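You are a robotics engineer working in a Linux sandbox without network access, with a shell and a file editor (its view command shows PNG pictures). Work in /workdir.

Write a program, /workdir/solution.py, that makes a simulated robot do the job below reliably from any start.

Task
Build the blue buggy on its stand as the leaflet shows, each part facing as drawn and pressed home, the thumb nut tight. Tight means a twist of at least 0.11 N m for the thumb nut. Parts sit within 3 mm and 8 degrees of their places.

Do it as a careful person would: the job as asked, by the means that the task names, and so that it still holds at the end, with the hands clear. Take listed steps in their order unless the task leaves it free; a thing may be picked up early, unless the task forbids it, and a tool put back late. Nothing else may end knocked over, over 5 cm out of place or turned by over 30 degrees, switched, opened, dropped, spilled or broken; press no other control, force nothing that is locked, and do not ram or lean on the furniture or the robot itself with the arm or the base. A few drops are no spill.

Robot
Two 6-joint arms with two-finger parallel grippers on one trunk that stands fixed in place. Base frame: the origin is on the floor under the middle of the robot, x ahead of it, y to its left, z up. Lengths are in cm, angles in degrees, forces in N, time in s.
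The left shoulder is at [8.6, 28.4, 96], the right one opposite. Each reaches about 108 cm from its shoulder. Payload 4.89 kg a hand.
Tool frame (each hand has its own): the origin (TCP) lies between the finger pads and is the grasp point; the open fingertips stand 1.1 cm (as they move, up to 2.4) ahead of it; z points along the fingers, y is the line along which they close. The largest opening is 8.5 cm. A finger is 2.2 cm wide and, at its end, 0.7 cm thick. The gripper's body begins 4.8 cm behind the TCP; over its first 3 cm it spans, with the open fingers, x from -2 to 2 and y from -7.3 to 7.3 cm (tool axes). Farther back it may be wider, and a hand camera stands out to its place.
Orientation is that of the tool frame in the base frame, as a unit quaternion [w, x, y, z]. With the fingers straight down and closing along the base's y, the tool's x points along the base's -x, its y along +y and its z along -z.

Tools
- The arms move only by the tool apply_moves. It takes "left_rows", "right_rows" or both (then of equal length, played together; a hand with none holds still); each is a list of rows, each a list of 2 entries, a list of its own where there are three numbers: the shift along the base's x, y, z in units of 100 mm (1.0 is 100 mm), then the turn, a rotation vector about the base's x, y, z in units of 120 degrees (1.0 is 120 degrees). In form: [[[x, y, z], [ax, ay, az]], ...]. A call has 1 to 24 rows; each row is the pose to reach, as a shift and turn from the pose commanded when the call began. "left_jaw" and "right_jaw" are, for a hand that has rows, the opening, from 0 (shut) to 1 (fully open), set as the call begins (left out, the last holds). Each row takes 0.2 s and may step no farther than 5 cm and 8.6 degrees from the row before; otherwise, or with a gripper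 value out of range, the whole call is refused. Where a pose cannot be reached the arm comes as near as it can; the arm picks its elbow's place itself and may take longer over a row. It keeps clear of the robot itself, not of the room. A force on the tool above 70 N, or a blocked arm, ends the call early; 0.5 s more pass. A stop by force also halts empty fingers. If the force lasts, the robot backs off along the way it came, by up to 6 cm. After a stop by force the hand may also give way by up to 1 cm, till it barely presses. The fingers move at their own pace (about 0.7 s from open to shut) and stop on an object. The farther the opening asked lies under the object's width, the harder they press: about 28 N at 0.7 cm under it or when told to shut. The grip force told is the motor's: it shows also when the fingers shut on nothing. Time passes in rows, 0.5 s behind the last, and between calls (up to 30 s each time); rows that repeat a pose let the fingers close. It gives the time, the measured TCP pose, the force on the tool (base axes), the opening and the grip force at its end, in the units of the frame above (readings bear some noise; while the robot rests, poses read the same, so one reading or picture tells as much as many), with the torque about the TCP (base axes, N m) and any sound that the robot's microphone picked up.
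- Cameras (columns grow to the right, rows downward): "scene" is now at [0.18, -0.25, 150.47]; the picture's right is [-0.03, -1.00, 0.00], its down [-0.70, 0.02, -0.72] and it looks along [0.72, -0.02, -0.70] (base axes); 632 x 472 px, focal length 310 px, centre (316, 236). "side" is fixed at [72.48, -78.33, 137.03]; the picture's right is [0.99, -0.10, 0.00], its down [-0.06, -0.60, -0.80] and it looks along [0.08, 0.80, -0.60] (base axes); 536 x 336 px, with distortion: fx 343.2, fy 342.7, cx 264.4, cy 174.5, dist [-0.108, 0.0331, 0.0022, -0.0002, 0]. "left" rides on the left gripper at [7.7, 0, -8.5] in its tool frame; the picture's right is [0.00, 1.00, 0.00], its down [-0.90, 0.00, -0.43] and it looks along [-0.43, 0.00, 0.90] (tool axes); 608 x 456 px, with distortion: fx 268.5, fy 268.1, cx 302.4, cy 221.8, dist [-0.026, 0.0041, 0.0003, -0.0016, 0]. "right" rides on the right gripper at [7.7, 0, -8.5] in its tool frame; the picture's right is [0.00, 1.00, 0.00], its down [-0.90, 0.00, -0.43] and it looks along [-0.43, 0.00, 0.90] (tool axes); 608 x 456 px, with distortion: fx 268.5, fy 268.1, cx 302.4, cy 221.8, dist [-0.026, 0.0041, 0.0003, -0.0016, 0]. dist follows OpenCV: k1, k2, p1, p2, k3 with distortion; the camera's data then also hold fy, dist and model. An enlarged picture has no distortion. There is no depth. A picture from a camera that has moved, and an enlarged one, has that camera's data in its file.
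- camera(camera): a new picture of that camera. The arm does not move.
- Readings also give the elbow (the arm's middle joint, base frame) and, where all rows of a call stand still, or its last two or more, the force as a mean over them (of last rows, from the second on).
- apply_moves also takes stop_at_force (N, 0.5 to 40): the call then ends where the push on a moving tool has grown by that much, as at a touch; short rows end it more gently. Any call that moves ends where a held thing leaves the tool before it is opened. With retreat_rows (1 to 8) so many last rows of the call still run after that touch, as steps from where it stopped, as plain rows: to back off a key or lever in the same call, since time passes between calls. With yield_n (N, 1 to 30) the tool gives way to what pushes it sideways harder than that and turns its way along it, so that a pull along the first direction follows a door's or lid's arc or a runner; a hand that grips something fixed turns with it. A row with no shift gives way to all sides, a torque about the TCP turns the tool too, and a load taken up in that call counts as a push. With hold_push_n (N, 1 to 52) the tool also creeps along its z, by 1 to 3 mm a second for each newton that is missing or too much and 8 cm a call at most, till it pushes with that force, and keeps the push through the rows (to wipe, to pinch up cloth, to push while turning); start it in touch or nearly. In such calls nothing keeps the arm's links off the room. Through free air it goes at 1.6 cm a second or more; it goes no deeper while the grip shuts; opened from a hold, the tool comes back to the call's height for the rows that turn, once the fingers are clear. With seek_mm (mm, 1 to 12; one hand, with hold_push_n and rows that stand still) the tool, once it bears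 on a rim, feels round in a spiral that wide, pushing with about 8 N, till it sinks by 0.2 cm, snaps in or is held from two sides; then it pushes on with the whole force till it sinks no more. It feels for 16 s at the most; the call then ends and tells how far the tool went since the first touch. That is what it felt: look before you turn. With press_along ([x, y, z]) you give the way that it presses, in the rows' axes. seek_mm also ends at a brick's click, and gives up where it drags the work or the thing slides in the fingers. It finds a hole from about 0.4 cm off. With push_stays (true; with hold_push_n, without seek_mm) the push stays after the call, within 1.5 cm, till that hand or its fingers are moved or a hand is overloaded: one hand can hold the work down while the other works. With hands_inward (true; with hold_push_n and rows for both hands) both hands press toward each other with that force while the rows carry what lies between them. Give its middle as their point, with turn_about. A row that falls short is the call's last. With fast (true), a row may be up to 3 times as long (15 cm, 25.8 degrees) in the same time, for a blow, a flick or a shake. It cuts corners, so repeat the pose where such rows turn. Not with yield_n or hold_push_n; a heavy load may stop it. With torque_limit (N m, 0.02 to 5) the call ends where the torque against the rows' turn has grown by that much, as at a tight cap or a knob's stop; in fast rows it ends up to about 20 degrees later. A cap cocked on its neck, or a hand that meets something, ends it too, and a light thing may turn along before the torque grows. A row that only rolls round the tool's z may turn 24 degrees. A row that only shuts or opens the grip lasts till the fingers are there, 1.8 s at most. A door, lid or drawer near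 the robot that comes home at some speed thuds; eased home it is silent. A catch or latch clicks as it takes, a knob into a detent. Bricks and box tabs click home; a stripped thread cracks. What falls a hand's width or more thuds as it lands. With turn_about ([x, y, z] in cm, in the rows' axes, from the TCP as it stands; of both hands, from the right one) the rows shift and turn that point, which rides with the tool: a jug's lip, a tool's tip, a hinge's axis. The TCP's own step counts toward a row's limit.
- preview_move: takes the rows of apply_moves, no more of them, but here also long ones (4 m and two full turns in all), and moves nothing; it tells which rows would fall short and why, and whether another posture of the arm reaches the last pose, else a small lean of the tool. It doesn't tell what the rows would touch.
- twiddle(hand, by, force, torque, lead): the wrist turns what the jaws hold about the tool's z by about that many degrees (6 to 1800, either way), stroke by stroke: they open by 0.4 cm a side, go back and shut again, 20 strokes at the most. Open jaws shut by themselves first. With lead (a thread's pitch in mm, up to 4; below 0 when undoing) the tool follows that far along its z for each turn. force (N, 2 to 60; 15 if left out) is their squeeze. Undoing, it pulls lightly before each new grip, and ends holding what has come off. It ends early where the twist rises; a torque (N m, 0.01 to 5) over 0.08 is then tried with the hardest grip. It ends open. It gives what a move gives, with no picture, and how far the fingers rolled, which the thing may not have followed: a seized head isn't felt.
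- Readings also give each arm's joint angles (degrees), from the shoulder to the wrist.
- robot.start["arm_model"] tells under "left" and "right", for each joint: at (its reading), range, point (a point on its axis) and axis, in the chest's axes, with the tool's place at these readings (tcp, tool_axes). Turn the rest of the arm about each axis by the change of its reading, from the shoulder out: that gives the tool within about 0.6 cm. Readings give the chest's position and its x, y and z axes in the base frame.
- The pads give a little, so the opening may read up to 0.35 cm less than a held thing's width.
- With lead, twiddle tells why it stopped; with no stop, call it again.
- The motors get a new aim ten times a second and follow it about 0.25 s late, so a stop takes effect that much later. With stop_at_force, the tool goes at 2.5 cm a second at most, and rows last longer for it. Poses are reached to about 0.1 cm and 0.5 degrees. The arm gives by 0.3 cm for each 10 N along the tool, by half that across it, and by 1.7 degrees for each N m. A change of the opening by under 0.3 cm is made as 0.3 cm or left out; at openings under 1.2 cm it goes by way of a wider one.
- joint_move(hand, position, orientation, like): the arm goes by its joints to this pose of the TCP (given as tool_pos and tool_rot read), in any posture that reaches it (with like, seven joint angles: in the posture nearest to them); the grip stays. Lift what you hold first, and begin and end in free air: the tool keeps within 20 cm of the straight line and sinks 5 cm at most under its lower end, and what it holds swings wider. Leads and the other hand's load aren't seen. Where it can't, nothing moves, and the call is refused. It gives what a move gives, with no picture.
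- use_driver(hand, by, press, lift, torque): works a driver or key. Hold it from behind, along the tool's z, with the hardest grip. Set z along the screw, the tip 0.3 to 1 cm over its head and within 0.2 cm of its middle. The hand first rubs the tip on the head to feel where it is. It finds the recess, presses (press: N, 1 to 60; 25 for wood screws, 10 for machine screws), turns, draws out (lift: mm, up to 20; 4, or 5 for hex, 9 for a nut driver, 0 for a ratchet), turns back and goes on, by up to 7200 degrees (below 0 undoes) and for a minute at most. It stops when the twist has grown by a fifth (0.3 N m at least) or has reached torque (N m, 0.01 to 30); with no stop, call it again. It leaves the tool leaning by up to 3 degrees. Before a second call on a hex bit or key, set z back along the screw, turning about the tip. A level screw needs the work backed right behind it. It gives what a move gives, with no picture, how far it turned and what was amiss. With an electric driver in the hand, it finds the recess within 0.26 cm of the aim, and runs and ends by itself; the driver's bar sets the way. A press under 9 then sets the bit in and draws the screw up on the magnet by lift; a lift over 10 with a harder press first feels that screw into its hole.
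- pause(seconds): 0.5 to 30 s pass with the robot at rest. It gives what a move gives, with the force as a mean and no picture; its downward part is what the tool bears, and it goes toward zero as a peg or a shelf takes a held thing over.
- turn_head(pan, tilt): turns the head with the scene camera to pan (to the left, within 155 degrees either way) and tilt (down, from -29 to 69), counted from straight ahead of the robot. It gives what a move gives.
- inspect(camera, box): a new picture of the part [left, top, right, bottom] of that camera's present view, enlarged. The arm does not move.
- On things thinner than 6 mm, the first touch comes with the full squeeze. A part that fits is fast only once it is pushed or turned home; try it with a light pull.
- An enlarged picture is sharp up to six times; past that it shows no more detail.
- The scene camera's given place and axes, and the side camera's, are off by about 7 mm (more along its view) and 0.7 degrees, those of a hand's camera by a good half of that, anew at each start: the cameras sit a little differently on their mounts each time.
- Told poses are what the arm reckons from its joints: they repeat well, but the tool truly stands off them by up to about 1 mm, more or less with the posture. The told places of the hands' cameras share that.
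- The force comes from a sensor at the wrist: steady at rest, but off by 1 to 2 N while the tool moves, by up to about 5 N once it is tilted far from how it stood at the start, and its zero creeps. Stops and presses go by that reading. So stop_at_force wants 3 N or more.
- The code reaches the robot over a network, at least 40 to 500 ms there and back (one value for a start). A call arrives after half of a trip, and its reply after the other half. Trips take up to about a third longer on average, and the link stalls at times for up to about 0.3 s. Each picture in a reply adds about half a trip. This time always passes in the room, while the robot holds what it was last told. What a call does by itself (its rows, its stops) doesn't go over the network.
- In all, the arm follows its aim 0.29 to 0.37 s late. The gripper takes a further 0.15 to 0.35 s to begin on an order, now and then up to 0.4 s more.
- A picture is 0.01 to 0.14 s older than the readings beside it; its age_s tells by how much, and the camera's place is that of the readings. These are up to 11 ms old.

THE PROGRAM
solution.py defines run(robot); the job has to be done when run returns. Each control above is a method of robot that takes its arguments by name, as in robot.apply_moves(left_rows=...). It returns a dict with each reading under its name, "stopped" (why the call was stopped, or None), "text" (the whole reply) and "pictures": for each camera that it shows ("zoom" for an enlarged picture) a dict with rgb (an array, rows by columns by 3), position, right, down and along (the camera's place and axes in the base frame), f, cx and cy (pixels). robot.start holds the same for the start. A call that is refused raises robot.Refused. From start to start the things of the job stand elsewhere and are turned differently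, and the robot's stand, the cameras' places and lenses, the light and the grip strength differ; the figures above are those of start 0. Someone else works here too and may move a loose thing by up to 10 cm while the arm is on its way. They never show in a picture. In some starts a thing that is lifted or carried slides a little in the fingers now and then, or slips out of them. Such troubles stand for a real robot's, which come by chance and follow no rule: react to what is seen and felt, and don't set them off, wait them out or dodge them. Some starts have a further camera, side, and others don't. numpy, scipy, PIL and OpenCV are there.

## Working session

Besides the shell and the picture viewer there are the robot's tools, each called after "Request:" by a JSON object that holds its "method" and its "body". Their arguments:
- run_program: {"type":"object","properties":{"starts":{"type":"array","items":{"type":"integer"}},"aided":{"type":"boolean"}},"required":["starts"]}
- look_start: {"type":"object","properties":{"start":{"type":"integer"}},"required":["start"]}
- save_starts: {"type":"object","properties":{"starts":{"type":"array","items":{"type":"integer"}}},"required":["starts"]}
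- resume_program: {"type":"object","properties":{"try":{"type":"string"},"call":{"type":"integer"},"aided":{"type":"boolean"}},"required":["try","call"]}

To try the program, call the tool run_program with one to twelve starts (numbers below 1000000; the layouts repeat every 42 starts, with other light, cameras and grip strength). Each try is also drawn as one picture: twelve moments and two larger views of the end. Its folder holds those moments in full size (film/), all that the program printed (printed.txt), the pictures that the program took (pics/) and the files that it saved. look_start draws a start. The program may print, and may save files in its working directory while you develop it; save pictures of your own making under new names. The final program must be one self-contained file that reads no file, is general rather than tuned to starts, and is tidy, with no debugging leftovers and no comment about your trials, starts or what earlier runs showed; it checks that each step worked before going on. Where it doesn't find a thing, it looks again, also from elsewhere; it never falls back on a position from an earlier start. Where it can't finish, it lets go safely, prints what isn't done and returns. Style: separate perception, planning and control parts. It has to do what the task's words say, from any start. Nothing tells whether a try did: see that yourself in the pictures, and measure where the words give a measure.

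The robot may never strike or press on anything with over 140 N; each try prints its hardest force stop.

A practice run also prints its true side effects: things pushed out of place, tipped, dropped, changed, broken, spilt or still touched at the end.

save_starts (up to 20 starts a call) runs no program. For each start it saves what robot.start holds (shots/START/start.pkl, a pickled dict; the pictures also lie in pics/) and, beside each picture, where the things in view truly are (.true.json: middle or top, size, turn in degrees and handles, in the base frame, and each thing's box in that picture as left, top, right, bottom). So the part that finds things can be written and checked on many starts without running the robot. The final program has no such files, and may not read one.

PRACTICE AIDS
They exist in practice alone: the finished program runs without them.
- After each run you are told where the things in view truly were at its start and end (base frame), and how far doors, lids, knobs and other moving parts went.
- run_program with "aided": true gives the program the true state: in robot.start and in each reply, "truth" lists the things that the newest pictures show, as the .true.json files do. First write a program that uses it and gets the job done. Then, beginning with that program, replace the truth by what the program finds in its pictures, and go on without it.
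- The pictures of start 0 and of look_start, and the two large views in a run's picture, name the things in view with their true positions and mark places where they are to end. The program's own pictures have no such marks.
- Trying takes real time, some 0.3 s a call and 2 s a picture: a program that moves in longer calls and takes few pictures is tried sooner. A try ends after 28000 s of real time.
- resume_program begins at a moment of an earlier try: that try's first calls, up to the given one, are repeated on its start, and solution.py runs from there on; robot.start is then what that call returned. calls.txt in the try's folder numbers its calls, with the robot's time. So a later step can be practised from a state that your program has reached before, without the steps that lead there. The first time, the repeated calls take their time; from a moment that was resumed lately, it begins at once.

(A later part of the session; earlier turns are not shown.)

```bash
cd /workdir; cat src/40_control.py src/50_scout.py
```

```text
# ======================================================================================
# Control
# ======================================================================================

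class Setback(Exception):
    """A step didn't go as planned."""


class Link:
    """The robot's controls, its newest readings, and how many snaps it has heard."""

    def __init__(self, robot):
        self.robot, self.readings, self.snaps = robot, dict(robot.start), 0

    def call(self, control, **arguments):
        try:
            reply = getattr(self.robot, control)(**arguments)
        except self.robot.Refused as refusal:
            raise Setback(f'{control} was refused: {refusal}') from refusal
        self.readings.update(reply)
        self.snaps += any(sound in str(reply.get('heard')) for sound in ('snap', 'click'))
        return reply

    def enlarge(self, name, box):
        return self.call('inspect', camera=name, box=box)['pictures']['zoom']


class Head:
    """The scene camera."""

    def __init__(self, link):
        self.link, self.camera = link, Camera(link.readings['pictures']['scene'])
        self.told = None

    def face(self, pan, tilt):
        """Turns the head and takes in all that it sees."""
        self.link.call('turn_head', pan=pan, tilt=tilt)
        view = View(self.link.call('camera', camera='scene')['pictures']['scene'], self.camera)
        self.told = view.told
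        return view

    def look(self, point, half):
        box = self.camera.box_around(self.told, point, half)
        return View(self.link.enlarge('scene', box), self.camera)


class Hand:
    """One arm with its gripper and camera.

    Its pose is where the tool is measured to be; its aim is where it was last told to be.
    """

    GIVE = 0.045

    def __init__(self, link, side):
        start = link.readings
        chest = pose(start['chest position'], squared(start['chest axes']))
        self.link, self.side = link, side
        self.arm = Kinematics(start['arm_model'][side], chest)
        self.camera = Camera(start['pictures'][side])
        self.pose = self.aim = self._told_pose()
        self.mount = inverse(self.pose) @ told_pose(start['pictures'][side])
        self.parking = pose((52, 48 * SIDES[side], 106), DOWN)
        self.load = self.grip = None

    def _told_pose(self):
        w, *vector = self.link.readings[f'{self.side}_tool_rot']
        return pose(self.link.readings[f'{self.side}_tool_pos'],
                    Rotation.from_quat([*vector, w]).as_matrix())

    @property
    def gap(self):
        return float(np.clip(self.link.readings[f'{self.side}_finger_gap'], 0, FULL_OPENING))

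    @property
    def force(self):
        return np.array(self.link.readings[f'{self.side}_ft_force'])

    def short_of(self, goal, way):
        return (goal - self.pose)[:3, 3] @ way

    def rows(self, poses):
        twists = [twist_between(self.aim, p) for p in poses]
        return {f'{self.side}_rows': [[list(t[:3] / 10), list(np.degrees(t[3:]) / 120)]
                                      for t in twists]}

    def arrive(self, aim=None):
        """Takes in the readings after a move; one that was stopped leaves the aim at the tool."""
        self.pose = self._told_pose()
        self.aim = self.pose if aim is None else aim

    def _play(self, poses, gap=None, **options):
        if gap is not None:
            options[f'{self.side}_jaw'] = float(min(gap / FULL_OPENING, 1))
        reply = self.link.call('apply_moves', **self.rows(poses), **options)
        self.arrive(None if reply['stopped'] else poses[-1])
        return reply

    def follow(self, path, gap=None):
        """Moves through free air."""
        while path:
            near = list(itertools.takewhile(lambda p: apart(self.aim, p)[1] < 90, path[:24]))
            reply = self._play(near, gap)
            distance, degrees = apart(self.pose, near[-1])
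            if reply['stopped'] or distance > 0.8 or degrees > 2:
                raise Setback(f'the {self.side} arm fell short ({reply["stopped"]})')
            miss = twist_between(self.aim, self.pose)
            self.aim = twisted(self.aim, miss * (0.8 if distance > 0.2 else 0.3))
            path, gap = path[len(near):], None

    def glide(self, goal):
        self.follow(straight_path(self.aim, goal, 0.8))

    def feel(self, goal, force=5, step=0.4):
        """Moves slowly, till it meets something; gives the distance that is left."""
        path = straight_path(self.aim, goal, step)
        while path:
            if self._play(path[:24], stop_at_force=force)['stopped']:
                break
            path = path[24:]
        return apart(self.pose, goal)[0]

    def set_gap(self, gap):
        self._play([self.aim], gap)

    def seek(self, way, width):
        """Feels round for an opening, in a spiral some mm wide, with a light push."""
        before = self.force
        reply = self._play([self.aim] * 2, hold_push_n=8, press_along=list(way), seek_mm=width)
        if not reply['stopped']:
            self.aim = shifted(self.pose, self.GIVE * (before - self.force))

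    def screw(self, degrees, lead, torque):
        """Turns what the fingers stand round; gives whether the twist rose to the torque."""
        reply = self.link.call('twiddle', hand=self.side, by=degrees, force=20, torque=torque,
                               lead=lead)
        self.arrive()
        return 'torque asked' in str(reply['stopped'])

    def look(self, point, half):
        box = self.camera.box_around(self.pose @ self.mount, point, half)
        view = View(self.link.enlarge(self.side, box), self.camera)
        self.pose = view.told @ inverse(self.mount)
        view.blockers.append((gripper_shape(round(self.gap, 1)), self.pose))
        return view

    def outline(self, gap):
        """Points on the hand, at its present opening and at another, and on its load."""
        points = [all_gripper_points(self.gap), all_gripper_points(self.gap if gap is None else gap)]
        if self.load:
            points.append(apply(self.grip, self.load.shape.skin_points[:300]))
        return np.concatenate(points)


class Arms:
    """Moves the two hands about, one at a time, with the other one parked."""

    def __init__(self, link, world):
        self.link, self.world = link, world
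        self.hands = {side: Hand(link, side) for side in SIDES}

    def park(self, hand):
        if apart(hand.pose, hand.parking)[0] < 1:
            return
        if self.world.edge is None:
            hand.follow(thinned(hand.arm, next(crossings(hand.arm, hand.aim, hand.parking))))
        else:
            self.join(hand, hand.parking, None if hand.load else FULL_OPENING)

    def park_both(self):
        for hand in self.hands.values():
            self.park(hand)

    def press(self, pushes, force):
        """Drives hands on, each along a way and by some play, till the force is reached; eases off."""
        rows, ends = {}, {}
        for hand, way, play in pushes:
            ends[hand] = shifted(hand.pose, way * (play + 0.3 + 1.3 * hand.GIVE * force))
            rows.update(hand.rows([shifted(hand.pose, share * (ends[hand] - hand.pose)[:3, 3])
                                   for share in np.linspace(0, 1, 24)]))
        reply = self.link.call('apply_moves', stop_at_force=force, **rows)
        rows = {}
        for hand, end in ends.items():
            hand.arrive(None if reply['stopped'] else end)
            rows.update(hand.rows([hand.pose]))
        if not reply['stopped']:
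            self.link.call('apply_moves', **rows)
            for hand in ends:
                hand.arrive(hand.pose)

    def other(self, hand):
        return next(other for other in self.hands.values() if other is not hand)

    def travel(self, hand, goal, gap=None):
        self.park(self.other(hand))
        self.join(hand, goal, gap)

    def join(self, hand, goal, gap=None):
        """Moves a hand on its own side of the buggy, leaving the other one where it is."""
        legs = plan_route(hand.arm, Relief(self.world, hand.load), hand.aim, goal, hand.outline(gap))
        if legs is None:
            raise Setback(f'the {hand.side} arm has no way to go')
        lift, crossing, descent = legs
        hand.follow(lift)
        hand.follow(crossing, gap)
        if gap is not None and abs(hand.gap - gap) > 0.35:
            hand.set_gap(gap)
        hand.follow(descent)


# ======================================================================================
# The job
# ======================================================================================

class Scout:
    """Takes the cameras round to find the chassis, the cards and the parts."""

    HEAD_ANGLES = ((0, 42), (20, 42), (-20, 42), (0, 55), (0, 30))
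    CALIBRATION_OUTLOOKS = ((100, 15), (30, 35), (10, 0), (-50, 20))

    def __init__(self, link, world, arms):
        self.world, self.arms, self.head = world, arms, Head(link)

    def survey(self):
        world = self.world
        self.arms.park_both()
        front, fit = self._spot_chassis()
        world.set_up(levelled(fit.pose))
        world.edge = find_table_edge(front, world)
        sightings = [(front, fit)]
        for hand in self.arms.hands.values():
            sightings += self._calibration_round(hand)
        world.set_up(levelled(calibrate(sightings, world.chassis.pose)))
        world.edge = find_table_edge(front, world)
        overview = self._overlook()
        world.bare_places = find_bare_places(overview, world)
        for side, view in zip(SIDES, overview[:2]):
            overview += self._find_card(side, view)
        for side in reversed(SIDES):
            parts = [part for part in world.parts if part.slot.side == side]
            for part in sorted(parts, key=lambda p: (p.slot.holder is None, -p.shape.radius)):
                self.locate(part, overview)

    def _spot_chassis(self):
        for angles in self.HEAD_ANGLES:
            wide = self.head.face(*angles)
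            ahead = np.array([80, 0, self.world.level])
            learn_white([self.head.look(ahead, 30)])
            for near in spot_chassis(wide, self.world.level):
                view = self.head.look(near - 2 * Z, 22)
                fit = find_chassis(view, near, 4)
                if fit.good:
                    return view, fit
        raise Setback("the chassis isn't to be seen")

    def _calibration_round(self, hand):
        """Fits of the chassis in views from several sides."""
        target, views = apply(self.world.chassis.pose, -X), []
        for heading, lean in self.CALIBRATION_OUTLOOKS:
            tool = sighting_poses(hand.mount, target, 28, outlook(-SIDES[hand.side] * heading, lean))
            if np.isfinite(hand.arm.strain(hand.arm.solve(tool[None]))[0]):
                self.arms.travel(hand, tool, FULL_OPENING)
                views.append(hand.look(target, 11))
        learn_white(views)
        fits = [(view, find_chassis(view, self.world.chassis.pose[:3, 3], 2)) for view in views]
        fits = [(view, fit) for view, fit in fits if fit.good]
        if len(fits) < 2:
            raise Setback(f"the {hand.side} camera doesn't make out the chassis")
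        return fits

    def _overlook(self):
        """The scene camera's views of the table to the right and to the left of the stand."""
        self.arms.park_both()
        middle = self.world.chassis.pose[:3, 3] - 3 * Z
        return [self.head.look(middle + 23 * sign * Y, 27) for sign in SIDES.values()]

    def _find_card(self, side, overview):
        """Finds a card and the holders on it; gives the hand camera's views of it."""
        world, card = self.world, self.world.cards[side]
        card.pose = find_card(overview, side, world).pose
        views = self.look_round(self.arms.hands[side], card, 2, 34, 17)
        fit = fit_card(views, card, world)
        if not fit.good:
            fit = max((find_card(view, side, world) for view in views), key=lambda f: f.score)
            card.pose = fit.pose
            fit = fit_card(views, card, world)
        card.pose = fit.pose
        for part in world.parts:
            if part.slot.side == side and part.slot.holder is not None:
                part.pose = card.pose @ part.slot.holder
        return views

    def nearest_hand(self, point):
        """The hand on that side of the robot; near the middle, the one that is already out."""
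        return max(self.arms.hands.values(), key=lambda hand: SIDES[hand.side] * point[1] +
                   24 * (apart(hand.pose, hand.parking)[0] > 1))

    def look_round(self, hand, thing, count, distance, half, earlier=(), facing=None):
        """Pictures of a thing from several sides."""
        lookouts = Lookouts(hand.arm, hand.mount, Relief(self.world), thing,
                            self.world.things(thing), distance)
        if not len(lookouts.tools):
            raise Setback(f"the {hand.side} camera can't be brought there")
        views = list(earlier)
        for _ in range(count):
            tool = lookouts.best(hand.pose, [view.eye for view in views], facing)
            self.arms.travel(hand, tool, FULL_OPENING)
            views.append(hand.look(thing.middle, half))
        return views

    def look_closely(self, part):
        """Measures a part's pose, if it lies about where it's believed to."""
        hand, half = self.nearest_hand(part.middle), max(part.shape.radius + 2, 4.5)
        views = self.look_round(hand, part, 2, 23, half)
        fit = find_near(views, part, self.world)
        top = fit.pose[:3, 2]
        unread = part.kind.lookalikes and all(unit(v.eye - part.middle) @ top < 0.25 for v in views)
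        if fit.score > 0.75 and (unread or not fit.good):
            part.pose = fit.pose
            views = self.look_round(hand, part, 1, 23, half, views, top if unread else None)
            fit = find_near(views, part, self.world)
        found = fit.good and not overlaps(part.shape, fit.pose, self.world.things(part))
        part.pose = fit.pose if found else None
        return found

    def _sweep(self, side):
        """A hand camera's views of the table and the chassis on its side."""
        hand, views = self.arms.hands[side], []
        for x, y, heading in ((-8, 8, 60), (8, 8, 60), (12, 26, 20), (-8, 30, 0)):
            target = apply(self.world.chassis.pose, (x, SIDES[side] * y, -3))
            tool = sighting_poses(hand.mount, target, 33, outlook(-SIDES[side] * heading, 5))
            if np.isfinite(hand.arm.strain(hand.arm.solve(tool[None]))[0]):
                self.arms.travel(hand, tool, FULL_OPENING)
                views.append(hand.look(target, 18))
        return views

    def _look_about(self, where):
        """Wide views of the place where a part was last known to be."""
        spot = Thing(NUT.shape, where)
        return self.look_round(self.nearest_hand(spot.middle), spot, 2, 33, 16)

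    def locate(self, part, overview=()):
        """Finds a loose part: where it's believed to be, else wherever its like shows."""
        last, side, tried = part.pose, part.slot.side, []
        if last is not None and self.look_closely(part):
            return
        other = next(s for s in SIDES if s != side)
        for take_views in (lambda: overview, lambda: () if last is None else self._look_about(last),
                           self._overlook, partial(self._sweep, side), partial(self._sweep, other)):
            fits = find_loose(take_views(), part, self.world)
            fits.sort(key=lambda fit: -fit.score - 0.5 * (
                SIDES[side] * (fit.pose[1, 3] - self.world.chassis.pose[1, 3]) > 0))
            for fit in [f for f in fits if all(apart(f.pose, t)[0] > 1.5 for t in tried)][:3]:
                tried.append(fit.pose)
                part.pose = fit.pose
                if self.look_closely(part):
                    return
        raise Setback(f"the {part.slot.name} isn't to be found")

    def locate_chassis(self):
        chassis = self.world.chassis
        for hand in self.arms.hands.values():
            fit = track_chassis(self.look_round(hand, chassis, 2, 32, 18), self.world, 11)
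            if fit.edges > 0.45:
                self.world.move_chassis(fit.pose)
                chassis.doubtful = False
                return
        raise Setback("the chassis isn't to be found")

    def inspect(self, part):
        """Measures how a part that has been put into its slot sits there."""
        world = self.world
        views = self.look_round(self.nearest_hand(part.middle), part, 2, 23, part.shape.radius + 4)
        chassis = track_chassis(views, world, 2.5)
        if chassis.edges < 0.45:
            world.chassis.doubtful = True
            raise Setback("the chassis isn't where it was")
        goal = chassis.pose @ part.slot.place
        distance, degrees = apart(goal, world.goal(part))
        if distance > 0.25 or degrees > 1.5:
            world.move_chassis(chassis.pose)
        fit = max((judge(views, part.shape, start, 0.3, belief(start, 0.5, 8), world.things(part))
                   for start in (part.pose, part.kind.nearest_twin(goal, part.pose))),
                  key=lambda fit: fit.evidence)
        if not fit.confirmed:
            raise Setback("it doesn't show in its place")
        part.pose = fit.pose
        return misfit(part, chassis.pose, fit.pose)
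```

```bash
cd /workdir; dev/lg.sh 016 170 215 260; cat dev/lg.sh; cat dev/show.py; cat dev/trailer.py
```

```text
#206 573.0 {right: 12, right_jaw: 0.84} -> [84.22, -11.41, 90.24] F[-0.1, 1.1, 0.1] gap 7.11  
#207 576.2 {right: 12} -> [85.25, -16.99, 85.64] F[0.2, 0.0, 0.5] gap 7.11  
#208 578.8 {right: 9} -> [85.94, -21.25, 82.3] F[-0.1, 0.8, 0.8] gap 7.11  
#209 None inspect {camera: right, box: [223, 198, 377, 314]}  
   FIT pick wheel [209] e0.69 p0.83 n400 [ 85.92 -20.6   77.39] up [ 0. -0.  1.] [-0.02 -0.06 -0.01 -0.64 -0.01  0.27]
#210 580.3 {right: 2} -> [85.91, -21.25, 81.11] F[0.2, 0.3, 1.3] gap 7.08  
#211 582.2 {right: 6, stop_at_force: 5} -> [85.91, -21.26, 78.75] F[0.0, 0.9, 0.8] gap 7.08  
#212 584.5 {right: 1, right_jaw: 0.0} -> [85.89, -21.26, 78.77] F[0.1, 0.2, 1.2] gap 5.55  
#213 586.3 {right: 5} -> [85.89, -21.26, 82.27] F[0.0, 0.2, 0.9] gap 5.55  
#214 None inspect {camera: right, box: [199, 205, 399, 355]}  
   FIT find_in_hand wheel [214] e0.69 p0.78 n375 [ 85.83 -20.61  80.92] up [-0.   -0.01  1.  ] [-0.01  0.02  0.01 -0.32 -0.   -0.04]
   PLACE slot=True [ 83.27 -11.28  79.74] up [0. 0. 1.] tilt 15
#215 589.5 {right: 1} -> [85.86, -21.24, 85.59] F[0.5, 0.7, 0.7] gap 5.55  
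#!/bin/bash
# lg.sh run from to : compact log between two call numbers
awk -v a=$2 -v b=$3 '/^#/{n=substr($1,2)+0} n>=a&&n<=b' /workdir/runs/$1*/log.txt | sed -E "s/(left|right) joints allow a turn about the tool's z of: \[[^]]*\]( \| )?//; s/apply_moves //; s/'//g; s/_rows//; s/STOPPED (.{0,110}).*\| /STOP /; s/the force on the tool changed by as much as was asked.*/force/" | cut -c1-${4:-330}
"""show.py RUN cols n n n ... : pictures with the fits drawn ; negative n = no overlay"""
import sys; sys.path.insert(0,'/workdir/dev')
from env import *
V,F=looks(sys.argv[1]); ims=[]; lab=[]
for n in map(int,sys.argv[3:]):
    v=V[abs(n)]; items=[(SHAPES[s],T) for ns,s,l,T in F if n in ns and s in SHAPES]
    ims.append(overlay(v,items)); lab.append(str(n))
cols=int(sys.argv[2]); k=min(1,1400/cols/608); sheet([cv2.resize(i,None,fx=k,fy=k,interpolation=cv2.INTER_AREA) for i in ims],cols,labels=lab)


# ---------------- development trailer ----------------
import pickle, time, traceback, base64, zlib, sys
np.set_printoptions(precision=2, suppress=True, linewidth=200)
DEV = dict(n=FIRST_CALL, looks=[], builder=None, log=open('log.txt', 'w'), t0=time.time(), truth=None)
def log(*a):
    DEV['log'].write(' '.join(f'{x:.2f}' if isinstance(x, float) else str(x) for x in a) + '\n'); DEV['log'].flush()
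_print = print
def print(*a):
    log('PRINT', *a)
    if len(a) == 1 or a[0] == 'GAVE UP': _print(f"[{DEV['n']}]", *[f'{x:.2f}' if isinstance(x, float) else x for x in a])
_call = Link.call
def call(self, control, **k):
    DEV['n'] += 1
    r = _call(self, control, **k)
    if r.get('truth'): DEV['truth'] = r['truth']
    sides = [k['hand']] if 'hand' in k else [x for x in SIDES if x + '_rows' in k]
    opts = {a: (len(b) if a.endswith('rows') else np.round(b, 2).tolist() if not isinstance(b, str) else b) for a, b in k.items()}
    s = f"#{DEV['n']} {r.get('clock')} {control} {opts}"
    for side in sides: s += f" -> {r[side + '_tool_pos']} F{r[side + '_ft_force']} gap {r[side + '_finger_gap']}"
    known = ('clock', 'left_', 'right_', 'chest', 'head pan', 'truth', 'stopped', 'right joints', 'left joints')
    extra = [l for l in r['text'].split('\n') if l.strip() and not l.startswith(known)]
    log(s, 'STOPPED ' + str(r['stopped']) if r['stopped'] else '', ' | '.join(extra)[:600] if control not in ('inspect', 'camera') else '')
    return r
Link.call = call
def snapshot():
    b = DEV['builder']; w = b.world
    return dict(chassis=w.chassis.pose, stand=w.stand.pose, cards={s: c.pose for s, c in w.cards.items()}, level=w.level, edge=w.edge, bare=w.bare_places,
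                parts=[(p.pose, p.fitted, p.doubtful) for p in w.parts], head=(b.scout.head.told, b.scout.head.camera.error, b.scout.head.camera.white),
                hands={s: (h.camera.error, h.camera.white, h.mount) for s, h in b.arms.hands.items()}, start=DEV['start'])
def wrap_look(cls):
    f = cls.look
    def look(self, point, half):
        v = f(self, point, half); v.n = DEV['n']
        DEV['looks'].append(dict(n=v.n, side=getattr(self, 'side', 'scene'), told=v.told, focal=v.focal, centre=v.centre, gap=getattr(self, 'gap', None), tool=getattr(self, 'pose', None),
                                 grip=getattr(self, 'grip', None), load=self.load.slot.name if getattr(self, 'load', None) else None, state=snapshot(), truth=DEV['truth']))
        return v
    cls.look = look
wrap_look(Hand); wrap_look(Head)
FITS = []
_judge = judge
def shape_name(shape):
    return next((s.name.split()[-1] for s in SLOTS if s.kind.shape is shape), 'chassis' if shape is CHASSIS else 'card')
def note(label, views, shape, fit, before=None):
    FITS.append(([v.n for v in views if hasattr(v, 'n')], shape_name(shape), label, fit.pose))
    d = '' if before is None else twist_between(before, fit.pose) * [1, 1, 1, 57.3, 57.3, 57.3]
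    log('   FIT', label, shape_name(shape), FITS[-1][0], f'e{fit.edges:.2f} p{fit.paint:.2f} n{fit.seen}', apply(fit.pose, shape.middle), 'up', fit.pose[2, :3], d)
def judge(views, shape, where, *a, **k):
    fit = _judge(views, shape, where, *a, **k)
    caller = sys._getframe(1)
    if caller.f_code.co_name == '<genexpr>' and 'part' in caller.f_locals: note('_check', views, shape, fit, where)
    if 'self' in caller.f_locals and isinstance(caller.f_locals['self'], (Carrier, Fitter, Scout)): note(caller.f_code.co_name, views, shape, fit, where)
    return fit
def wrap_fit(name, get):
    f = globals()[name]
    def g(*a):
        views, shape, before = get(*a); fit = f(*a); note(name, views, shape, fit, before); return fit
    globals()[name] = g
wrap_fit('find_near', lambda v, p, w: (v, p.shape, p.pose))
wrap_fit('track_chassis', lambda v, w, r: (v, CHASSIS, w.chassis.pose))
wrap_fit('fit_card', lambda v, p, w: (v, p.shape, p.pose))
wrap_fit('find_chassis', lambda v, *a: ([v], CHASSIS, None))
wrap_fit('find_in_hand', lambda v, p, t, g, o: ([v], p.shape, t @ g))
_misfit = misfit
def misfit(part, chassis, where):
    r = _misfit(part, chassis, where); local = part.kind.nearest_twin(inverse(chassis) @ where, part.slot.place)
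    if r[1] < 3: log('   MISFIT', part.slot.name, np.array(r), twist_between(part.slot.place, local) * [1, 1, 1, 57.3, 57.3, 57.3])
    return r
_pick = GraspPlanner.pick
def pick(self, part):
    k = _pick(self, part)
    log('   PICK', part.slot.name, k and f'{k.side} cost {k.cost:.1f} hold {k.hold.costs:.1f} w {k.hold.widths:.2f} open {k.opening:.1f} tilt {tilt(k.twin @ k.hold.poses):.0f} at {k.hold.poses[:3, 3]}'); return k
GraspPlanner.pick = pick
_place = GraspPlanner.place
def place(self, side, part, grip, gap):
    r = _place(self, side, part, grip, gap)
    log('   PLACE', r and f'slot={r[1]} {r[0][:3, 3]} up {r[0][2, :3]} tilt {tilt(r[0] @ inverse(grip)):.0f}'); return r
GraspPlanner.place = place
_locate = Scout.locate
def locate(self, part, *a):
    log('== locate', part.slot.name); return _locate(self, part, *a)
Scout.locate = locate
_install = Builder.install
def install(self, part):
    if part.fitted: return
    pickle.dump(snapshot(), open(f"state_{DEV['n']}.pkl", 'wb'))
    if STOP_AT and part.slot.name == STOP_AT: raise Setback('dev stop')
    log('===== install', part.slot.name, 'from call', DEV['n'], 'real', int(time.time() - DEV['t0']))
    try: _install(self, part)
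    except Setback as e: print('GAVE UP', e)
Builder.install = install
_init = Builder.__init__
def init(self, robot):
    state = STATE and pickle.loads(zlib.decompress(base64.b64decode(STATE)))
    if state:
        class Resumed:
            start = {**state['start'], **{k: v for k, v in robot.start.items() if k != 'pictures'}}
            def __getattr__(s, n): return getattr(robot, n)
        for p in Resumed.start['pictures'].values(): p['rgb'] = np.zeros(p['shape'])
        _init(self, Resumed()); w = self.world
        w.chassis.pose, w.stand.pose, w.level, w.edge, w.bare_places = (state[k] for k in ('chassis', 'stand', 'level', 'edge', 'bare'))
        for s, c in w.cards.items(): c.pose = state['cards'][s]
        for p, v in zip(w.parts, state['parts']): p.pose, p.fitted, p.doubtful = v
        h = self.scout.head; h.told, h.camera.error, h.camera.white = state['head']
        for s, h in self.arms.hands.items(): h.camera.error, h.camera.white, h.mount = state['hands'][s]
        self.scout.survey = lambda: None
    else: _init(self, robot)
    st = state['start'] if state else robot.start
    DEV['start'] = {**{k: st[k] for k in ('arm_model', 'chest position', 'chest axes')},
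                    'pictures': {n: {**{k: v for k, v in p.items() if k != 'rgb'}, 'shape': p['rgb'].shape} for n, p in st['pictures'].items()}}
    DEV['builder'] = self
Builder.__init__ = init
_run = run
def run(robot):
    try: (EXPERIMENT or _run)(robot)
    except Exception: print(traceback.format_exc()[-900:])
    pickle.dump((DEV['looks'], FITS), open('looks.pkl', 'wb'))
    _print('calls', DEV['n'], 'pictures', len(DEV['looks']), 'real', int(time.time() - DEV['t0']))
```

```bash
cd /workdir; cat src/32_grasps.py src/34_routes.py
```

```text
SWEEP = 0.3
MOST_TILT = 68
REGRASP_COST = 10
ROOM_COSTS = np.array([np.inf, 6, 2.5, 0.7, 0, 0])


@dataclass
class Holds:
    """Ways to hold a part: the tool's poses in the part's frame, their widths and their costs."""
    poses: np.ndarray
    widths: np.ndarray
    costs: np.ndarray

    def __getitem__(self, index):
        return Holds(self.poses[index], self.widths[index], self.costs[index])


def under_pad(points, offsets):
    """How far each (x, z) point lies within the pad, for each (x, z) place of the pad's tip."""
    across, along = np.moveaxis(points[None] - offsets[:, None], -1, 0)
    return np.minimum(PAD_HALF_WIDTH - abs(across), -along)


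def pinch_holds(shape, pinch):
    """The holds by one pair of faces, from all round, that bite well and touch nothing else."""
    spans, normal = np.array(pinch.spans, float), np.eye(3)[pinch.axis]
    centre, width = spans.mean(1), np.ptp(spans[pinch.axis])
    face = np.unique(grid(*[np.linspace(*span, 9) for span in spans]) * (1 - normal), axis=0)
    face -= centre * (1 - normal)
    body = np.r_[shape.skin_points[:600], shape.outline] - centre
    proud = body[abs(body @ normal) > width / 2 + 0.04]
    offsets = grid(np.arange(-3, 4) * 0.3, np.arange(-0.5, 1.3, 0.2))
    for heading in np.arange(0, 360, 7.5):
        along = turn(normal, heading) @ np.roll(normal, 1)
        plane = np.array([np.cross(normal, along), along])
        cover = under_pad(face @ plane.T, offsets)
        touch = np.clip(cover, 0, 0.2) + 1e-9
        bite, off_centre = cover.max(1), norm(touch @ face / touch.sum(1)[:, None])
        costs = pinch.cost + 6 * np.fmax(0.75 - bite, 0) + 1.5 * off_centre + 0.5 * abs(offsets[:, 0])
        tools = offsets - [0, fingertip(width)]
        fine = (bite > 0.25) & (tools[:, 1] - (body @ along).min() < 4.4) & \
            ~np.any(under_pad(proud @ plane.T, offsets) > -0.12, axis=1)
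        for s in BOTH:
            rot = np.c_[s * plane[0], s * normal, along]
            yield pose(centre + tools[fine] @ plane, rot), np.full(fine.sum(), width), costs[fine]


@lru_cache(None)
def holds_of(kind):
    found = [holds for pinch in kind.pinches for holds in pinch_holds(kind.shape, pinch)]
    return Holds(*map(np.concatenate, zip(*found)))


def tilt(tools):
    return angle(tools[..., :3, 2], -Z)


def way_out(tools):
    """The most upright direction in which the pads slide off what they hold."""
    closing = tools[..., :3, 1]
    return unit(Z - closing * closing[..., 2:])


def leaning(tools):
    """The cost of a tool's tilt, and of closing the fingers along a slope."""
    tilts, slopes = tilt(tools), abs(90 - angle(tools[..., :3, 1], Z))
    return np.where(tilts < MOST_TILT, (tilts / 45) ** 4 + (slopes / 30) ** 2, np.inf)


def crowding(room, tools, widths):
    """The cost of too little room round the open fingers and the hand."""
    costs = np.zeros(len(tools))
    for width in np.unique(widths):
        these = np.flatnonzero(widths == width)
        fingers, hand = gripper_points(width, SWEEP)
        kept = room(tools[these], fingers)
        free = these[kept > 0]
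        kept[kept > 0] = np.minimum(kept[kept > 0], np.fmax(room(tools[free], hand) - 1, 0))
        costs[these] = ROOM_COSTS[kept]
    return costs


def rest_pose(shape, up):
    """The shape's pose on the floor z = 0, with its middle over the origin."""
    rot = shortest_turn(up, Z)
    return pose(np.r_[-(rot @ shape.middle)[:2], -(shape.outline @ rot[2]).min()], rot)


def least_over_twins(kind, where, holds, cost_of):
    """For each hold, its least cost over the twins of a part's pose, and that twin."""
    twins = kind.twins(where)
    costs = np.array([cost_of(twin @ holds.poses, holds.widths) for twin in twins])
    return costs.min(0), twins[costs.argmin(0)]


def on_bare_table(tools, widths):
    """The cost of tool poses over a floor z = 0 with nothing else about."""
    def room(poses, points):
        lowest = (poses[:, 2, :3].astype('f') @ points.T.astype('f')).min(1, initial=np.inf)
        return np.searchsorted(Relief.MARGINS, lowest + poses[:, 2, 3])

    costs = leaning(tools)
    able = np.isfinite(costs)
    costs[able] += crowding(room, tools[able], widths[able])
    return costs


def rest_costs(kind, holds):
    """For each of a part's rests and each hold, the cost of standing the hand there."""
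    return np.array([least_over_twins(kind, rest_pose(kind.shape, up), holds, on_bare_table)[0]
                     for up in kind.rests])


@lru_cache(None)
def usual_rest_costs(kind):
    return rest_costs(kind, holds_of(kind))


@dataclass
class Pick:
    """How to take a part: with which hand, by which hold, and from which twin of its pose."""
    cost: float
    side: str
    hold: Holds
    twin: np.ndarray
    opening: float = 0.0


class GraspPlanner:
    """Chooses holds that bring a part to its slot, by way of rests on the table if need be."""

    def __init__(self, world, arms):
        self.world, self.arms = world, arms
        self.failures = []

    def stance(self, side, relief, tools, widths):
        """The cost of standing an arm with its fingers round a part at each tool pose."""
        arm, costs = self.arms[side], leaning(tools)
        able = np.flatnonzero(np.isfinite(costs))
        joints = arm.solve(tools[able])
        costs[able] += arm.strain(joints) + arm.strain(arm.solve(shifted(tools[able], 8 * Z))) / 4
        able, joints = able[np.isfinite(costs[able])], joints[np.isfinite(costs[able])]
        costs[able[~relief.clears(arm.forward(joints)[1][:, 3:], WRIST_RADIUS)]] = np.inf
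        costs[able] += crowding(relief.room, tools[able], widths[able])
        sloping = np.flatnonzero(np.isfinite(costs) & (abs(tools[:, 2, 1]) > 0.15))
        above = shifted(tools[sloping], 1.5 * way_out(tools[sloping]))
        costs[sloping] += crowding(relief.room, above, widths[sloping])
        for failed in self.failures:
            alike = (tools[:, :3, :3] * failed[:3, :3]).sum((1, 2)) > 2.93
            costs += 4 * (alike & (norm(tools[:, :3, 3] - failed[:3, 3]) < 2))
        return costs

    def fitting(self, side, relief, part, holds):
        """For each hold, the cost of putting the part in with it, and the twin of the goal."""
        def cost_of(tools, widths):
            return self.stance(side, relief, tools, widths) + 1.5 * (tilt(tools) / 30) ** 2

        costs, goals = least_over_twins(part.kind, self.world.goal(part), holds, cost_of)
        if part.slot.sideways and side != part.slot.side:
            costs[:] = np.inf
        if part.slot.lead:
            on_axis = (tilt(holds.poses) < 5) & (norm(holds.poses[:, :2, 3]) < 0.25)
            costs[~on_axis] = np.inf
        return costs + holds.costs, goals

    def onward(self, side, relief, part):
        """The cost still to come after taking the part by each hold, or from each rest."""
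        holds, resting = holds_of(part.kind), usual_rest_costs(part.kind)
        held = fitting = self.fitting(side, relief, part, holds)[0]
        for _ in range(3):
            lying = REGRASP_COST + (resting + holds.costs + held).min(1)
            held = np.minimum(fitting, (resting + lying[:, None]).min(0))
        return held, lying

    def pick(self, part):
        """The best way to take a part from where it lies, or None."""
        relief, holds, picks = Relief(self.world, part), holds_of(part.kind), []
        for side in self.arms:
            ahead = holds.costs + self.onward(side, relief, part)[0]
            useful = np.flatnonzero(np.isfinite(ahead))
            if len(useful):
                costs, twins = least_over_twins(part.kind, part.pose, holds[useful],
                                                partial(self.stance, side, relief))
                best = np.argmin(costs + ahead[useful])
                across = 0.1 * max(-SIDES[side] * part.middle[1], 0)
                picks.append(Pick(costs[best] + ahead[useful][best] + across, side,
                                  holds[useful[best]], twins[best]))
        pick = min(picks, key=lambda p: p.cost, default=None)
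        if pick is None or np.isinf(pick.cost):
            return None
        tool, width = (pick.twin @ pick.hold.poses)[None], pick.hold.widths
        sweeps = [sweep for sweep in (0.5, 0.75) if width + 2 * sweep <= FULL_OPENING and
                  relief.room(tool, np.concatenate(gripper_points(width, sweep)))[0] >= 2]
        pick.opening = width + 2 * max(sweeps, default=SWEEP)
        return pick

    def regrip(self, part):
        """A hand, a tool pose and an opening that stand the fingers round a part in its slot."""
        relief, holds = Relief(self.world, part), holds_of(part.kind)
        costs, goals = self.fitting(part.slot.side, relief, part, holds)
        best = costs.argmin()
        tool = part.kind.nearest_twin(part.pose, goals[best]) @ holds.poses[best]
        return part.slot.side, tool, holds.widths[best] + 1.2

    def place(self, side, part, grip, gap):
        """Where a held part should go: its pose there, and whether that's its slot; or None."""
        relief = Relief(self.world, part)
        hold = Holds(inverse(grip)[None], np.array([round(gap, 1)]), np.zeros(1))
        (cost,), (goal,) = self.fitting(side, relief, part, hold)
        held, lying = self.onward(side, relief, part)
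        by_rest = rest_costs(part.kind, hold)[:, 0] + lying
        for rest in np.argsort(by_rest):
            if by_rest[rest] < cost - 3:
                where = self._resting_place(side, relief, part, hold, rest, held)
                if where is not None:
                    return where, False
        return (goal, True) if np.isfinite(cost) else None

    def _resting_place(self, side, relief, part, hold, rest, held):
        """A bare place and a heading at which the part can be laid down and taken up anew."""
        kind, holds, world = part.kind, holds_of(part.kind), self.world
        flat = rest_pose(kind.shape, kind.rests[rest])
        spots = np.c_[world.bare_places, np.full(len(world.bare_places), world.level)]
        ring = turn(Z, np.arange(0, 360, 20)) @ X
        yard = np.concatenate([ring * share * (kind.shape.radius + 1.5) for share in (0, 0.3, 0.6, 1)])
        spots = spots[relief.room(pose(spots), yard + 0.4 * Z) >= 3]
        spots = spots[spots[:, 0] > world.edge + kind.shape.radius + 1.5]
        if not len(spots):
            return None
        spots = np.random.default_rng(len(self.failures)).permutation(spots)[:120]
        stands = pose(spots[:, None], turn(Z, np.arange(0, 360, 15))).reshape(-1, 4, 4)

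        def cost_at(places, hold):
            twin = least_over_twins(kind, flat, hold, on_bare_table)[1][0]
            return twin, self.stance(side, relief, places @ twin @ hold.poses[0],
                                     hold.widths.repeat(len(places)))

        twin, costs = cost_at(stands, hold)
        costs += 2 * np.exp((world.edge + kind.shape.radius - stands[:, 0, 3]) / 2) + \
            0.03 * abs(stands[:, 1, 3] - world.chassis.pose[1, 3])
        short = np.argsort(costs)[:600]
        ahead = holds.costs + held
        choices = np.argsort(usual_rest_costs(kind)[rest] + ahead)[:60]
        choices = choices[np.unique(holds.poses[choices, :3, :3].round(2), True, axis=0)[1]]
        costs = costs[short] + np.min([cost_at(stands[short], holds[[k]])[1] + ahead[k]
                                       for k in np.sort(choices)[:8]], axis=0)
        return stands[short[costs.argmin()]] @ twin if np.isfinite(costs.min()) else None

    def touch(self, part, point, way, sides):
        """A hand and a tool pose that set the shut fingertips on a part, or None.

        They meet it on the line that runs along the way through one of its points.
        """
        skin = apply(part.pose, part.shape.skin_points - point) - part.pose[:3, 3]
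        reach = 0.9 if way[2] < -0.5 else 0.4
        target = apply(part.pose, point) + way * (skin[norm(np.cross(skin, way)) < reach] @ way).min()
        if way[2] < -0.5:
            rots = np.concatenate([turn(Y, -lean) @ outlook(np.arange(0, 360, 15), 0) for lean in (0, 8)])
            tips = np.array([0, 0, fingertip(0)])
        else:
            rots = np.concatenate([turn(Y, -lean) @ outlook(swing(Z, X, way), np.arange(20, 41, 5))
                                   for lean in (0, 10, 20)])
            tips = np.array([0.08 - PAD_HALF_WIDTH, 0, fingertip(0) - 0.1])
        tools, relief = pose(target - rots @ tips, rots), Relief(self.world, part)
        costs = np.array([self.stance(side, relief, tools, np.zeros(len(tools))) for side in sides])
        side, best = np.unravel_index(np.argmin(costs + tilt(tools) / 10), costs.shape)
        return (sides[side], tools[best]) if np.isfinite(costs[side, best]) else None


ROW_STEP, ROW_TURN = 4.0, 7.5


def straight_path(start, goal, step=ROW_STEP):
    """Poses from start (left out) to goal, no more than a step and a row's turn apart."""
    distance, degrees = apart(start, goal)
    count = int(np.ceil(max(distance / step, degrees / ROW_TURN) - 0.002))
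    return [twisted(start, twist_between(start, goal) * (k + 1) / count) for k in range(count)]


def crossings(arm, start, goal):
    """Paths that turn the tool as the joints like to: along a straight line, and along an arc."""
    ends = arm.solve(np.array([start, goal]))
    if not np.isnan(ends).any():
        count = int(max(abs(ends[1] - ends[0]).sum(), apart(start, goal)[0])) + 2
        arc = arm.forward(np.linspace(*ends, count))[0]
        yield pose(np.linspace(start[:3, 3], goal[:3, 3], count), arc[:, :3, :3])
        yield arc


def thinned(arm, path):
    """As few of a fine path's poses as keep the steps within a row's limits."""
    joints, kept = arm.solve(path), [0]
    for k in range(2, len(path)):
        distance, degrees = apart(path[kept[-1]], path[k])
        if distance > ROW_STEP or degrees > ROW_TURN or abs(joints[k] - joints[kept[-1]]).max() > 10:
            kept.append(k - 1)
    return [*path[kept[1:]], path[-1]]


def plan_route(arm, relief, start, goal, points):
    """A lift, a crossing and a descent that carry the points over everything; or None."""
    for height in min(start[2, 3], goal[2, 3]) + np.arange(0, 32, 1.5):
        up, over = (shifted(end, Z * max(height - end[2, 3], 0)) for end in (start, goal))
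        for path in crossings(arm, up, over):
            joints = arm.solve(path)
            if not np.isnan(joints).any() and abs(np.diff(joints, axis=0)).max() < 8 and \
                    relief.clears(arm.forward(joints)[1][:, 3:], WRIST_RADIUS).all() and \
                    np.all(relief.room(path, points, 4) == 5):
                slow = shifted(goal, Z * min(over[2, 3] - goal[2, 3], 3))
                return (straight_path(start, up), thinned(arm, path),
                        straight_path(over, slow, 3) + straight_path(slow, goal, 1))
    return None


def sighting_poses(mount, target, distance, rots):
    """The tool's poses, at these rotations, with the camera aimed at the target from a distance."""
    return pose(target - rots @ (mount[:3, 2] * distance + mount[:3, 3]), rots)


def outlook(headings, tilts):
    """The tool's rotation when tilted forward from upright and then turned to a heading."""
    return turn(Z, headings) @ turn(Y, -np.asarray(tilts)) @ DOWN


class Lookouts:
    """The poses from which one hand's camera can see a thing, and how good they are."""

    def __init__(self, arm, mount, relief, thing, others, distance):
        rots = outlook(*grid(np.arange(-180, 180, 15), (-4, 10, 24)).T)
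        tools = np.concatenate([sighting_poses(mount, thing.middle, distance + more, rots)
                                for more in (0, 5)])
        joints = arm.solve(tools)
        costs = arm.strain(joints) + np.repeat([0, 0.7], len(rots)) + abs(tilt(tools) - 10) / 40
        clear = relief.room(shifted(tools, -2 * Z), all_gripper_points(FULL_OPENING), 4) == 5
        able = np.isfinite(costs) & clear
        self.arm, self.tools, self.joints, self.costs = arm, tools[able], joints[able], costs[able]
        self.target, self.eyes = thing.middle, (self.tools @ mount)[:, :3, 3]
        points = apply(thing.pose, 0.9 * thing.shape.skin_points[:24] + 0.1 * thing.shape.middle)
        self.costs += [8 * (1 - in_sight(points, eye, others).mean()) for eye in self.eyes]

    def best(self, here, earlier_eyes, facing=None):
        """A pose near the present one, with a line of sight unlike the earlier ones."""
        sights = unit(self.eyes - self.target)
        costs = self.costs + np.nan_to_num(abs(self.joints - self.arm.solve(here[None])).sum(1)) / 200
        for eye in earlier_eyes:
            costs += 8 * np.fmax(1 - angle(sights, eye - self.target) / 50, 0)
        if facing is not None:
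            costs += 20 * np.fmax(0.5 - sights @ facing, 0)
        return self.tools[costs.argmin()]
```

```bash
cd /workdir; sed -n 165,260p runs/016_start4/log.txt | sed -E "s/(left|right) joints allow a turn about the tool's z of: \[[^]]*\]( \| )?//; s/apply_moves //; s/'//g; s/_rows//" | cut -c1-260
```

```text
PRINT driver shield left after seek 0.05
#315 811.1 {stop_at_force: 12, right: 24} -> [74.8, -5.48, 83.42] F[-0.2, 0.9, 1.4] gap 4.08 STOPPED stopped in row 16 (right hand): the force on the tool changed by as much as was asked; the commanded pose now lies on the rows line, as far along as the tool g
PRINT driver shield force 12 True left 0.03
#316 812.5 {right: 1, right_jaw: 0.57} -> [74.8, -5.48, 83.39] F[-0.6, 0.6, 0.2] gap 4.89  
#317 814.3 {right: 5} -> [74.78, -5.49, 86.88] F[0.2, -0.1, 0.1] gap 4.89  
#318 816.3 {right: 2, right_jaw: 1.0} -> [73.19, -5.0, 93.43] F[-0.2, 0.7, 0.2] gap 8.49  
#319 None inspect {camera: right, box: [214, 159, 388, 289]}  
#320 819.9 {right: 13, right_jaw: 1.0} -> [75.72, -7.71, 92.94] F[-0.3, 0.8, 1.1] gap 8.49  
#321 821.6 {right: 5} -> [76.67, -8.74, 92.79] F[-0.2, 1.1, 1.3] gap 8.49  
#322 None inspect {camera: right, box: [213, 159, 387, 289]}  
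   FIT track_chassis chassis [319, 322] e0.58 p0.68 n834 [78.19 -4.97 80.59] up [0. 0. 1.] [-0.08  0.07  0.1   0.16 -0.03 -0.4 ]
   FIT _check shield [319, 322] e0.57 p0.59 n780 [74.47 -5.03 81.03] up [0.02 0.   1.  ] [-0.05 -0.02  0.02 -0.76 -0.53  0.09]
   FIT _check shield [319, 322] e0.57 p0.59 n780 [74.47 -5.04 81.03] up [0.02 0.   1.  ] [-0.01 -0.09  0.   -0.11 -1.31 -0.93]
   MISFIT driver shield [0.   0.09 1.61] [-0.01 -0.09  0.   -0.1  -1.32 -0.93]
===== install battery pack from call 322 real 450
   PICK battery pack right cost 3.5 hold 1.3 w 1.90 open 3.4 tilt 8 at [ 0.   -0.36  2.71]
#323 826.4 {right: 13, right_jaw: 0.4} -> [77.39, -13.64, 88.33] F[-0.4, 0.4, 1.2] gap 3.39  
#324 829.7 {right: 13} -> [78.11, -18.65, 83.91] F[-0.2, 0.7, 1.7] gap 3.39  
#325 831.7 {right: 6} -> [78.39, -20.58, 82.11] F[0.2, 0.7, 1.0] gap 3.39  
#326 None inspect {camera: right, box: [224, 185, 377, 301]}  
   FIT pick pack [326] e0.79 p0.86 n195 [ 78.42 -20.31  75.98] up [0.   0.01 1.  ] [-0.01 -0.06  0.05  0.25 -0.06 -0.17]
#327 833.0 {right: 2} -> [78.49, -20.65, 81.06] F[-0.1, 1.0, 1.3] gap 3.39  
#328 835.0 {right: 6, stop_at_force: 5} -> [78.4, -20.71, 78.68] F[0.0, 0.2, 0.6] gap 3.39  
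#329 836.6 {right: 1, right_jaw: 0.0} -> [78.39, -20.7, 78.69] F[-0.5, 0.4, 0.9] gap 1.89  
#330 838.4 {right: 5} -> [78.37, -20.66, 82.19] F[-0.4, 0.6, -0.2] gap 1.89  
#331 None inspect {camera: right, box: [203, 198, 395, 342]}  
   FIT find_in_hand pack [331] e0.78 p0.83 n151 [ 78.3  -20.32  79.53] up [0.   0.01 1.  ] [-0.    0.05  0.05  0.09 -0.17 -0.11]
   PLACE slot=True [86.57 -5.05 80.04] up [0. 0. 1.] tilt 7
#332 840.2 {right: 2} -> [78.42, -20.66, 88.2] F[0.2, 0.5, -0.2] gap 1.89  
#333 842.0 {right: 5} -> [86.55, -5.47, 88.1] F[-0.1, 0.2, 0.6] gap 1.89  
#334 843.6 {right: 4} -> [86.57, -5.46, 85.01] F[-0.3, 0.3, 0.1] gap 1.89  
#335 None inspect {camera: right, box: [202, 197, 396, 342]}  
   FIT find_in_hand pack [335] e0.85 p0.83 n151 [86.51 -5.12 82.38] up [0. 0. 1.] [ 0.    0.02  0.04  0.11 -0.07 -0.02]
#336 None inspect {camera: right, box: [182, 160, 419, 337]}  
   FIT find_in_hand pack [336] e0.86 p0.85 n152 [86.52 -5.11 82.44] up [0. 0. 1.] [ 0.    0.01  0.02  0.02 -0.06  0.01]
   FIT _line_up chassis [336] e0.65 p0.56 n97 [78.22 -5.11 80.51] up [0. 0. 1.] [-0.05 -0.07  0.02  0.01 -0.01 -0.06]
#337 845.8 {right: 2} -> [86.56, -5.58, 84.17] F[1.0, 0.8, 0.4] gap 1.89  
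#338 847.9 {right: 13, stop_at_force: 4} -> [86.54, -5.49, 83.63] F[0.2, 1.5, 1.7] gap 1.89 STOPPED stopped in row 8 (right hand): the force on the tool changed by as much as was asked; the commanded pose now lies on the rows line, as far along as the tool got
PRINT battery pack left 0.96
#339 855.0 {right: 2, hold_push_n: 8, press_along: [0.0, 0.0, -1.0], seek_mm: 2} -> [86.73, -5.37, 83.22] F[-0.7, 0.5, 0.9] gap 1.89 STOPPED stopped in row 2 (right hand): it sank and bears again, or is held from two sides; the commanded pose is now the measur
PRINT battery pack left after seek 0.55
#340 856.3 {right: 3} -> [86.56, -5.5, 84.88] F[-0.5, 0.8, -1.9] gap 1.89  
#341 None inspect {camera: right, box: [181, 160, 419, 339]}  
   FIT find_in_hand pack [341] e0.83 p0.84 n138 [86.5  -5.2  82.27] up [ 0.   -0.02  1.  ] [-0.   -0.04 -0.03 -0.96  0.01  0.03]
   FIT _line_up chassis [341] e0.15 p0.47 n103 [78.34 -5.1  80.52] up [0. 0. 1.] [ 0.07 -0.06  0.03  0.   -0.   -0.03]
PRINT battery pack: the chassis isnt where it was
#342 857.9 {right: 1, right_jaw: 0.0} -> [86.57, -5.48, 84.88] F[-0.6, 0.9, -1.8] gap 1.89  
#343 859.0 {right: 1} -> [86.57, -5.5, 88.19] F[-0.3, 0.0, 0.0] gap 1.89  
#344 860.7 {right: 5} -> [78.45, -20.68, 88.18] F[-0.1, 0.6, 0.7] gap 1.89  
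#345 862.3 {right: 4} -> [78.45, -20.66, 82.17] F[-0.2, -0.1, 0.9] gap 1.89  
#346 866.7 {right: 18, stop_at_force: 3} -> [78.46, -20.67, 78.68] F[-0.3, 0.0, 0.3] gap 1.89  
#347 868.0 {right: 1, right_jaw: 0.32} -> [78.46, -20.67, 78.69] F[-0.5, -0.1, 0.8] gap 2.67  
#348 869.8 {right: 5} -> [78.43, -20.67, 82.22] F[0.0, 0.7, 0.5] gap 2.73  
#349 872.4 {right: 8, right_jaw: 1.0} -> [77.12, -0.57, 101.25] F[0.3, 0.3, 0.8] gap 8.52  
#350 None inspect {camera: right, box: [148, 109, 453, 338]}  
#351 875.7 {right: 12, right_jaw: 1.0} -> [77.62, -7.61, 100.38] F[-0.1, 0.7, 0.6] gap 8.52  
#352 878.9 {right: 12} -> [78.24, -14.5, 99.6] F[-0.4, 0.9, 0.9] gap 8.52  
#353 None inspect {camera: right, box: [148, 109, 453, 338]}  
   FIT track_chassis chassis [350, 353] e0.55 p0.57 n1599 [78.39 -4.93 81.  ] up [0.02 0.07 1.  ] [ 0.16  0.23  0.52  3.96 -1.29  0.24]
== locate battery pack
#354 882.0 {right: 4, right_jaw: 1.0} -> [78.48, -24.54, 87.87] F[0.3, 1.3, 0.7] gap 8.52  
#355 None inspect {camera: right, box: [239, 177, 362, 269]}  
#356 885.5 {right: 12, right_jaw: 1.0} -> [74.99, -19.97, 87.83] F[0.0, 1.0, 0.1] gap 8.52  
#357 886.9 {right: 3} -> [74.28, -19.2, 87.8] F[0.3, 1.2, -0.4] gap 8.52  
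#358 None inspect {camera: right, box: [239, 178, 362, 270]}  
   FIT find_near pack [355, 358] e0.70 p0.77 n594 [ 78.4  -20.24  76.03] up [0.01 0.02 1.  ] [-0.06  0.03 -0.02  1.41 -0.11  0.17]
   PICK battery pack right cost 3.6 hold 1.3 w 1.90 open 3.4 tilt 8 at [ 0.   -0.36  2.71]
#359 892.2 {right: 11, right_jaw: 0.4} -> [78.36, -20.66, 82.26] F[0.3, 0.6, 0.5] gap 3.36  
#360 None inspect {camera: right, box: [223, 185, 376, 300]}  
   FIT pick pack [360] e0.80 p0.87 n195 [ 78.42 -20.3   76.03] up [0.01 0.01 1.  ] [ 0.02 -0.06  0.   -0.08  0.12 -0.13]
#361 893.5 {right: 2} -> [78.37, -20.64, 81.11] F[-0.5, 0.3, 0.6] gap 3.36  
#362 895.5 {right: 6, stop_at_force: 5} -> [78.35, -20.73, 78.74] F[0.4, 1.0, 0.9] gap 3.36  
#363 897.0 {right: 1, right_jaw: 0.0} -> [78.35, -20.73, 78.75] F[0.3, 0.7, 1.5] gap 1.92  
#364 898.8 {right: 5} -> [78.38, -20.74, 82.25] F[0.4, 0.1, 0.0] gap 1.92  
#365 None inspect {camera: right, box: [203, 198, 395, 342]}  
   FIT find_in_hand pack [365] e0.79 p0.84 n138 [ 78.35 -20.33  79.55] up [0.01 0.01 1.  ] [-0.    0.07 -0.   -0.48 -0.06 -0.38]
   PLACE slot=True [86.73 -4.78 80.04] up [0. 0. 1.] tilt 8
#366 900.6 {right: 2} -> [78.38, -20.74, 88.23] F[-0.4, 0.9, 0.0] gap 1.92  
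#367 902.6 {right: 5} -> [86.72, -5.22, 88.2] F[-0.2, -0.2, 0.7] gap 1.92  
#368 904.2 {right: 4} -> [86.72, -5.2, 85.09] F[0.2, 0.6, 0.3] gap 1.92  
#369 None inspect {camera: right, box: [203, 196, 395, 341]}  
   FIT find_in_hand pack [369] e0.86 p0.83 n139 [86.67 -4.8  82.39] up [ 0. -0.  1.] [-0.    0.02  0.02 -0.   -0.01 -0.02]
#370 None inspect {camera: right, box: [183, 161, 418, 337]}  
   FIT find_in_hand pack [370] e0.87 p0.84 n139 [86.67 -4.79 82.37] up [ 0. -0.  1.] [ 0.    0.01  0.01 -0.03  0.02  0.02]
   FIT _line_up chassis [370] e0.28 p0.49 n91 [78.48 -4.89 80.52] up [0. 0. 1.] [ 0.05 -0.08  0.03  0.01 -0.01 -0.04]
PRINT battery pack: the chassis isnt where it was
#371 906.2 {right: 1, right_jaw: 0.0} -> [86.72, -5.2, 85.06] F[0.1, 0.4, 0.1] gap 1.92  
#372 907.3 {right: 1} -> [86.71, -5.21, 88.22] F[-0.6, 0.5, 0.6] gap 1.92  
#373 909.1 {right: 5} -> [78.37, -20.73, 88.25] F[0.0, 0.3, 0.4] gap 1.92  
#374 910.6 {right: 4} -> [78.35, -20.69, 82.22] F[-0.2, 0.5, 0.4] gap 1.92  
#375 915.0 {right: 18, stop_at_force: 3} -> [78.43, -20.7, 78.76] F[0.0, 0.4, 2.3] gap 1.92  
#376 916.4 {right: 1, right_jaw: 0.32} -> [78.42, -20.7, 78.75] F[0.0, 0.4, 1.4] gap 2.73  
#377 918.2 {right: 5} -> [78.41, -20.7, 82.27] F[-0.5, 0.2, 0.0] gap 2.73  
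#378 920.8 {right: 7, right_jaw: 1.0} -> [77.27, -0.32, 101.3] F[0.0, -0.3, 0.6] gap 8.49  
#379 None inspect {camera: right, box: [148, 109, 453, 338]}  
#380 924.4 {right: 13, right_jaw: 1.0} -> [77.84, -7.95, 100.36] F[0.0, 0.8, 0.4] gap 8.49  
```

```bash
cd /workdir; python3 dev/show.py 016_start4 3 336 341 -341 350 353 -353; grep -n "battery" runs/015_start4/log.txt | head; 
```

```text
187:===== install battery pack from call 324 real 374
188:   PICK battery pack right cost 3.5 hold 1.3 w 1.90 open 3.4 tilt 8 at [ 0.   -0.36  2.71]
209:PRINT battery pack left 1.07
211:PRINT battery pack left after seek 0.22
213:PRINT battery pack force 10 snap left 0.01
227:   MISFIT battery pack [0.04 0.   1.22] [ 0.    0.    0.04 -0.11  0.94 -0.76]
228:PRINT battery pack check 0.04 0.00 1.22 0.68 0.84
```

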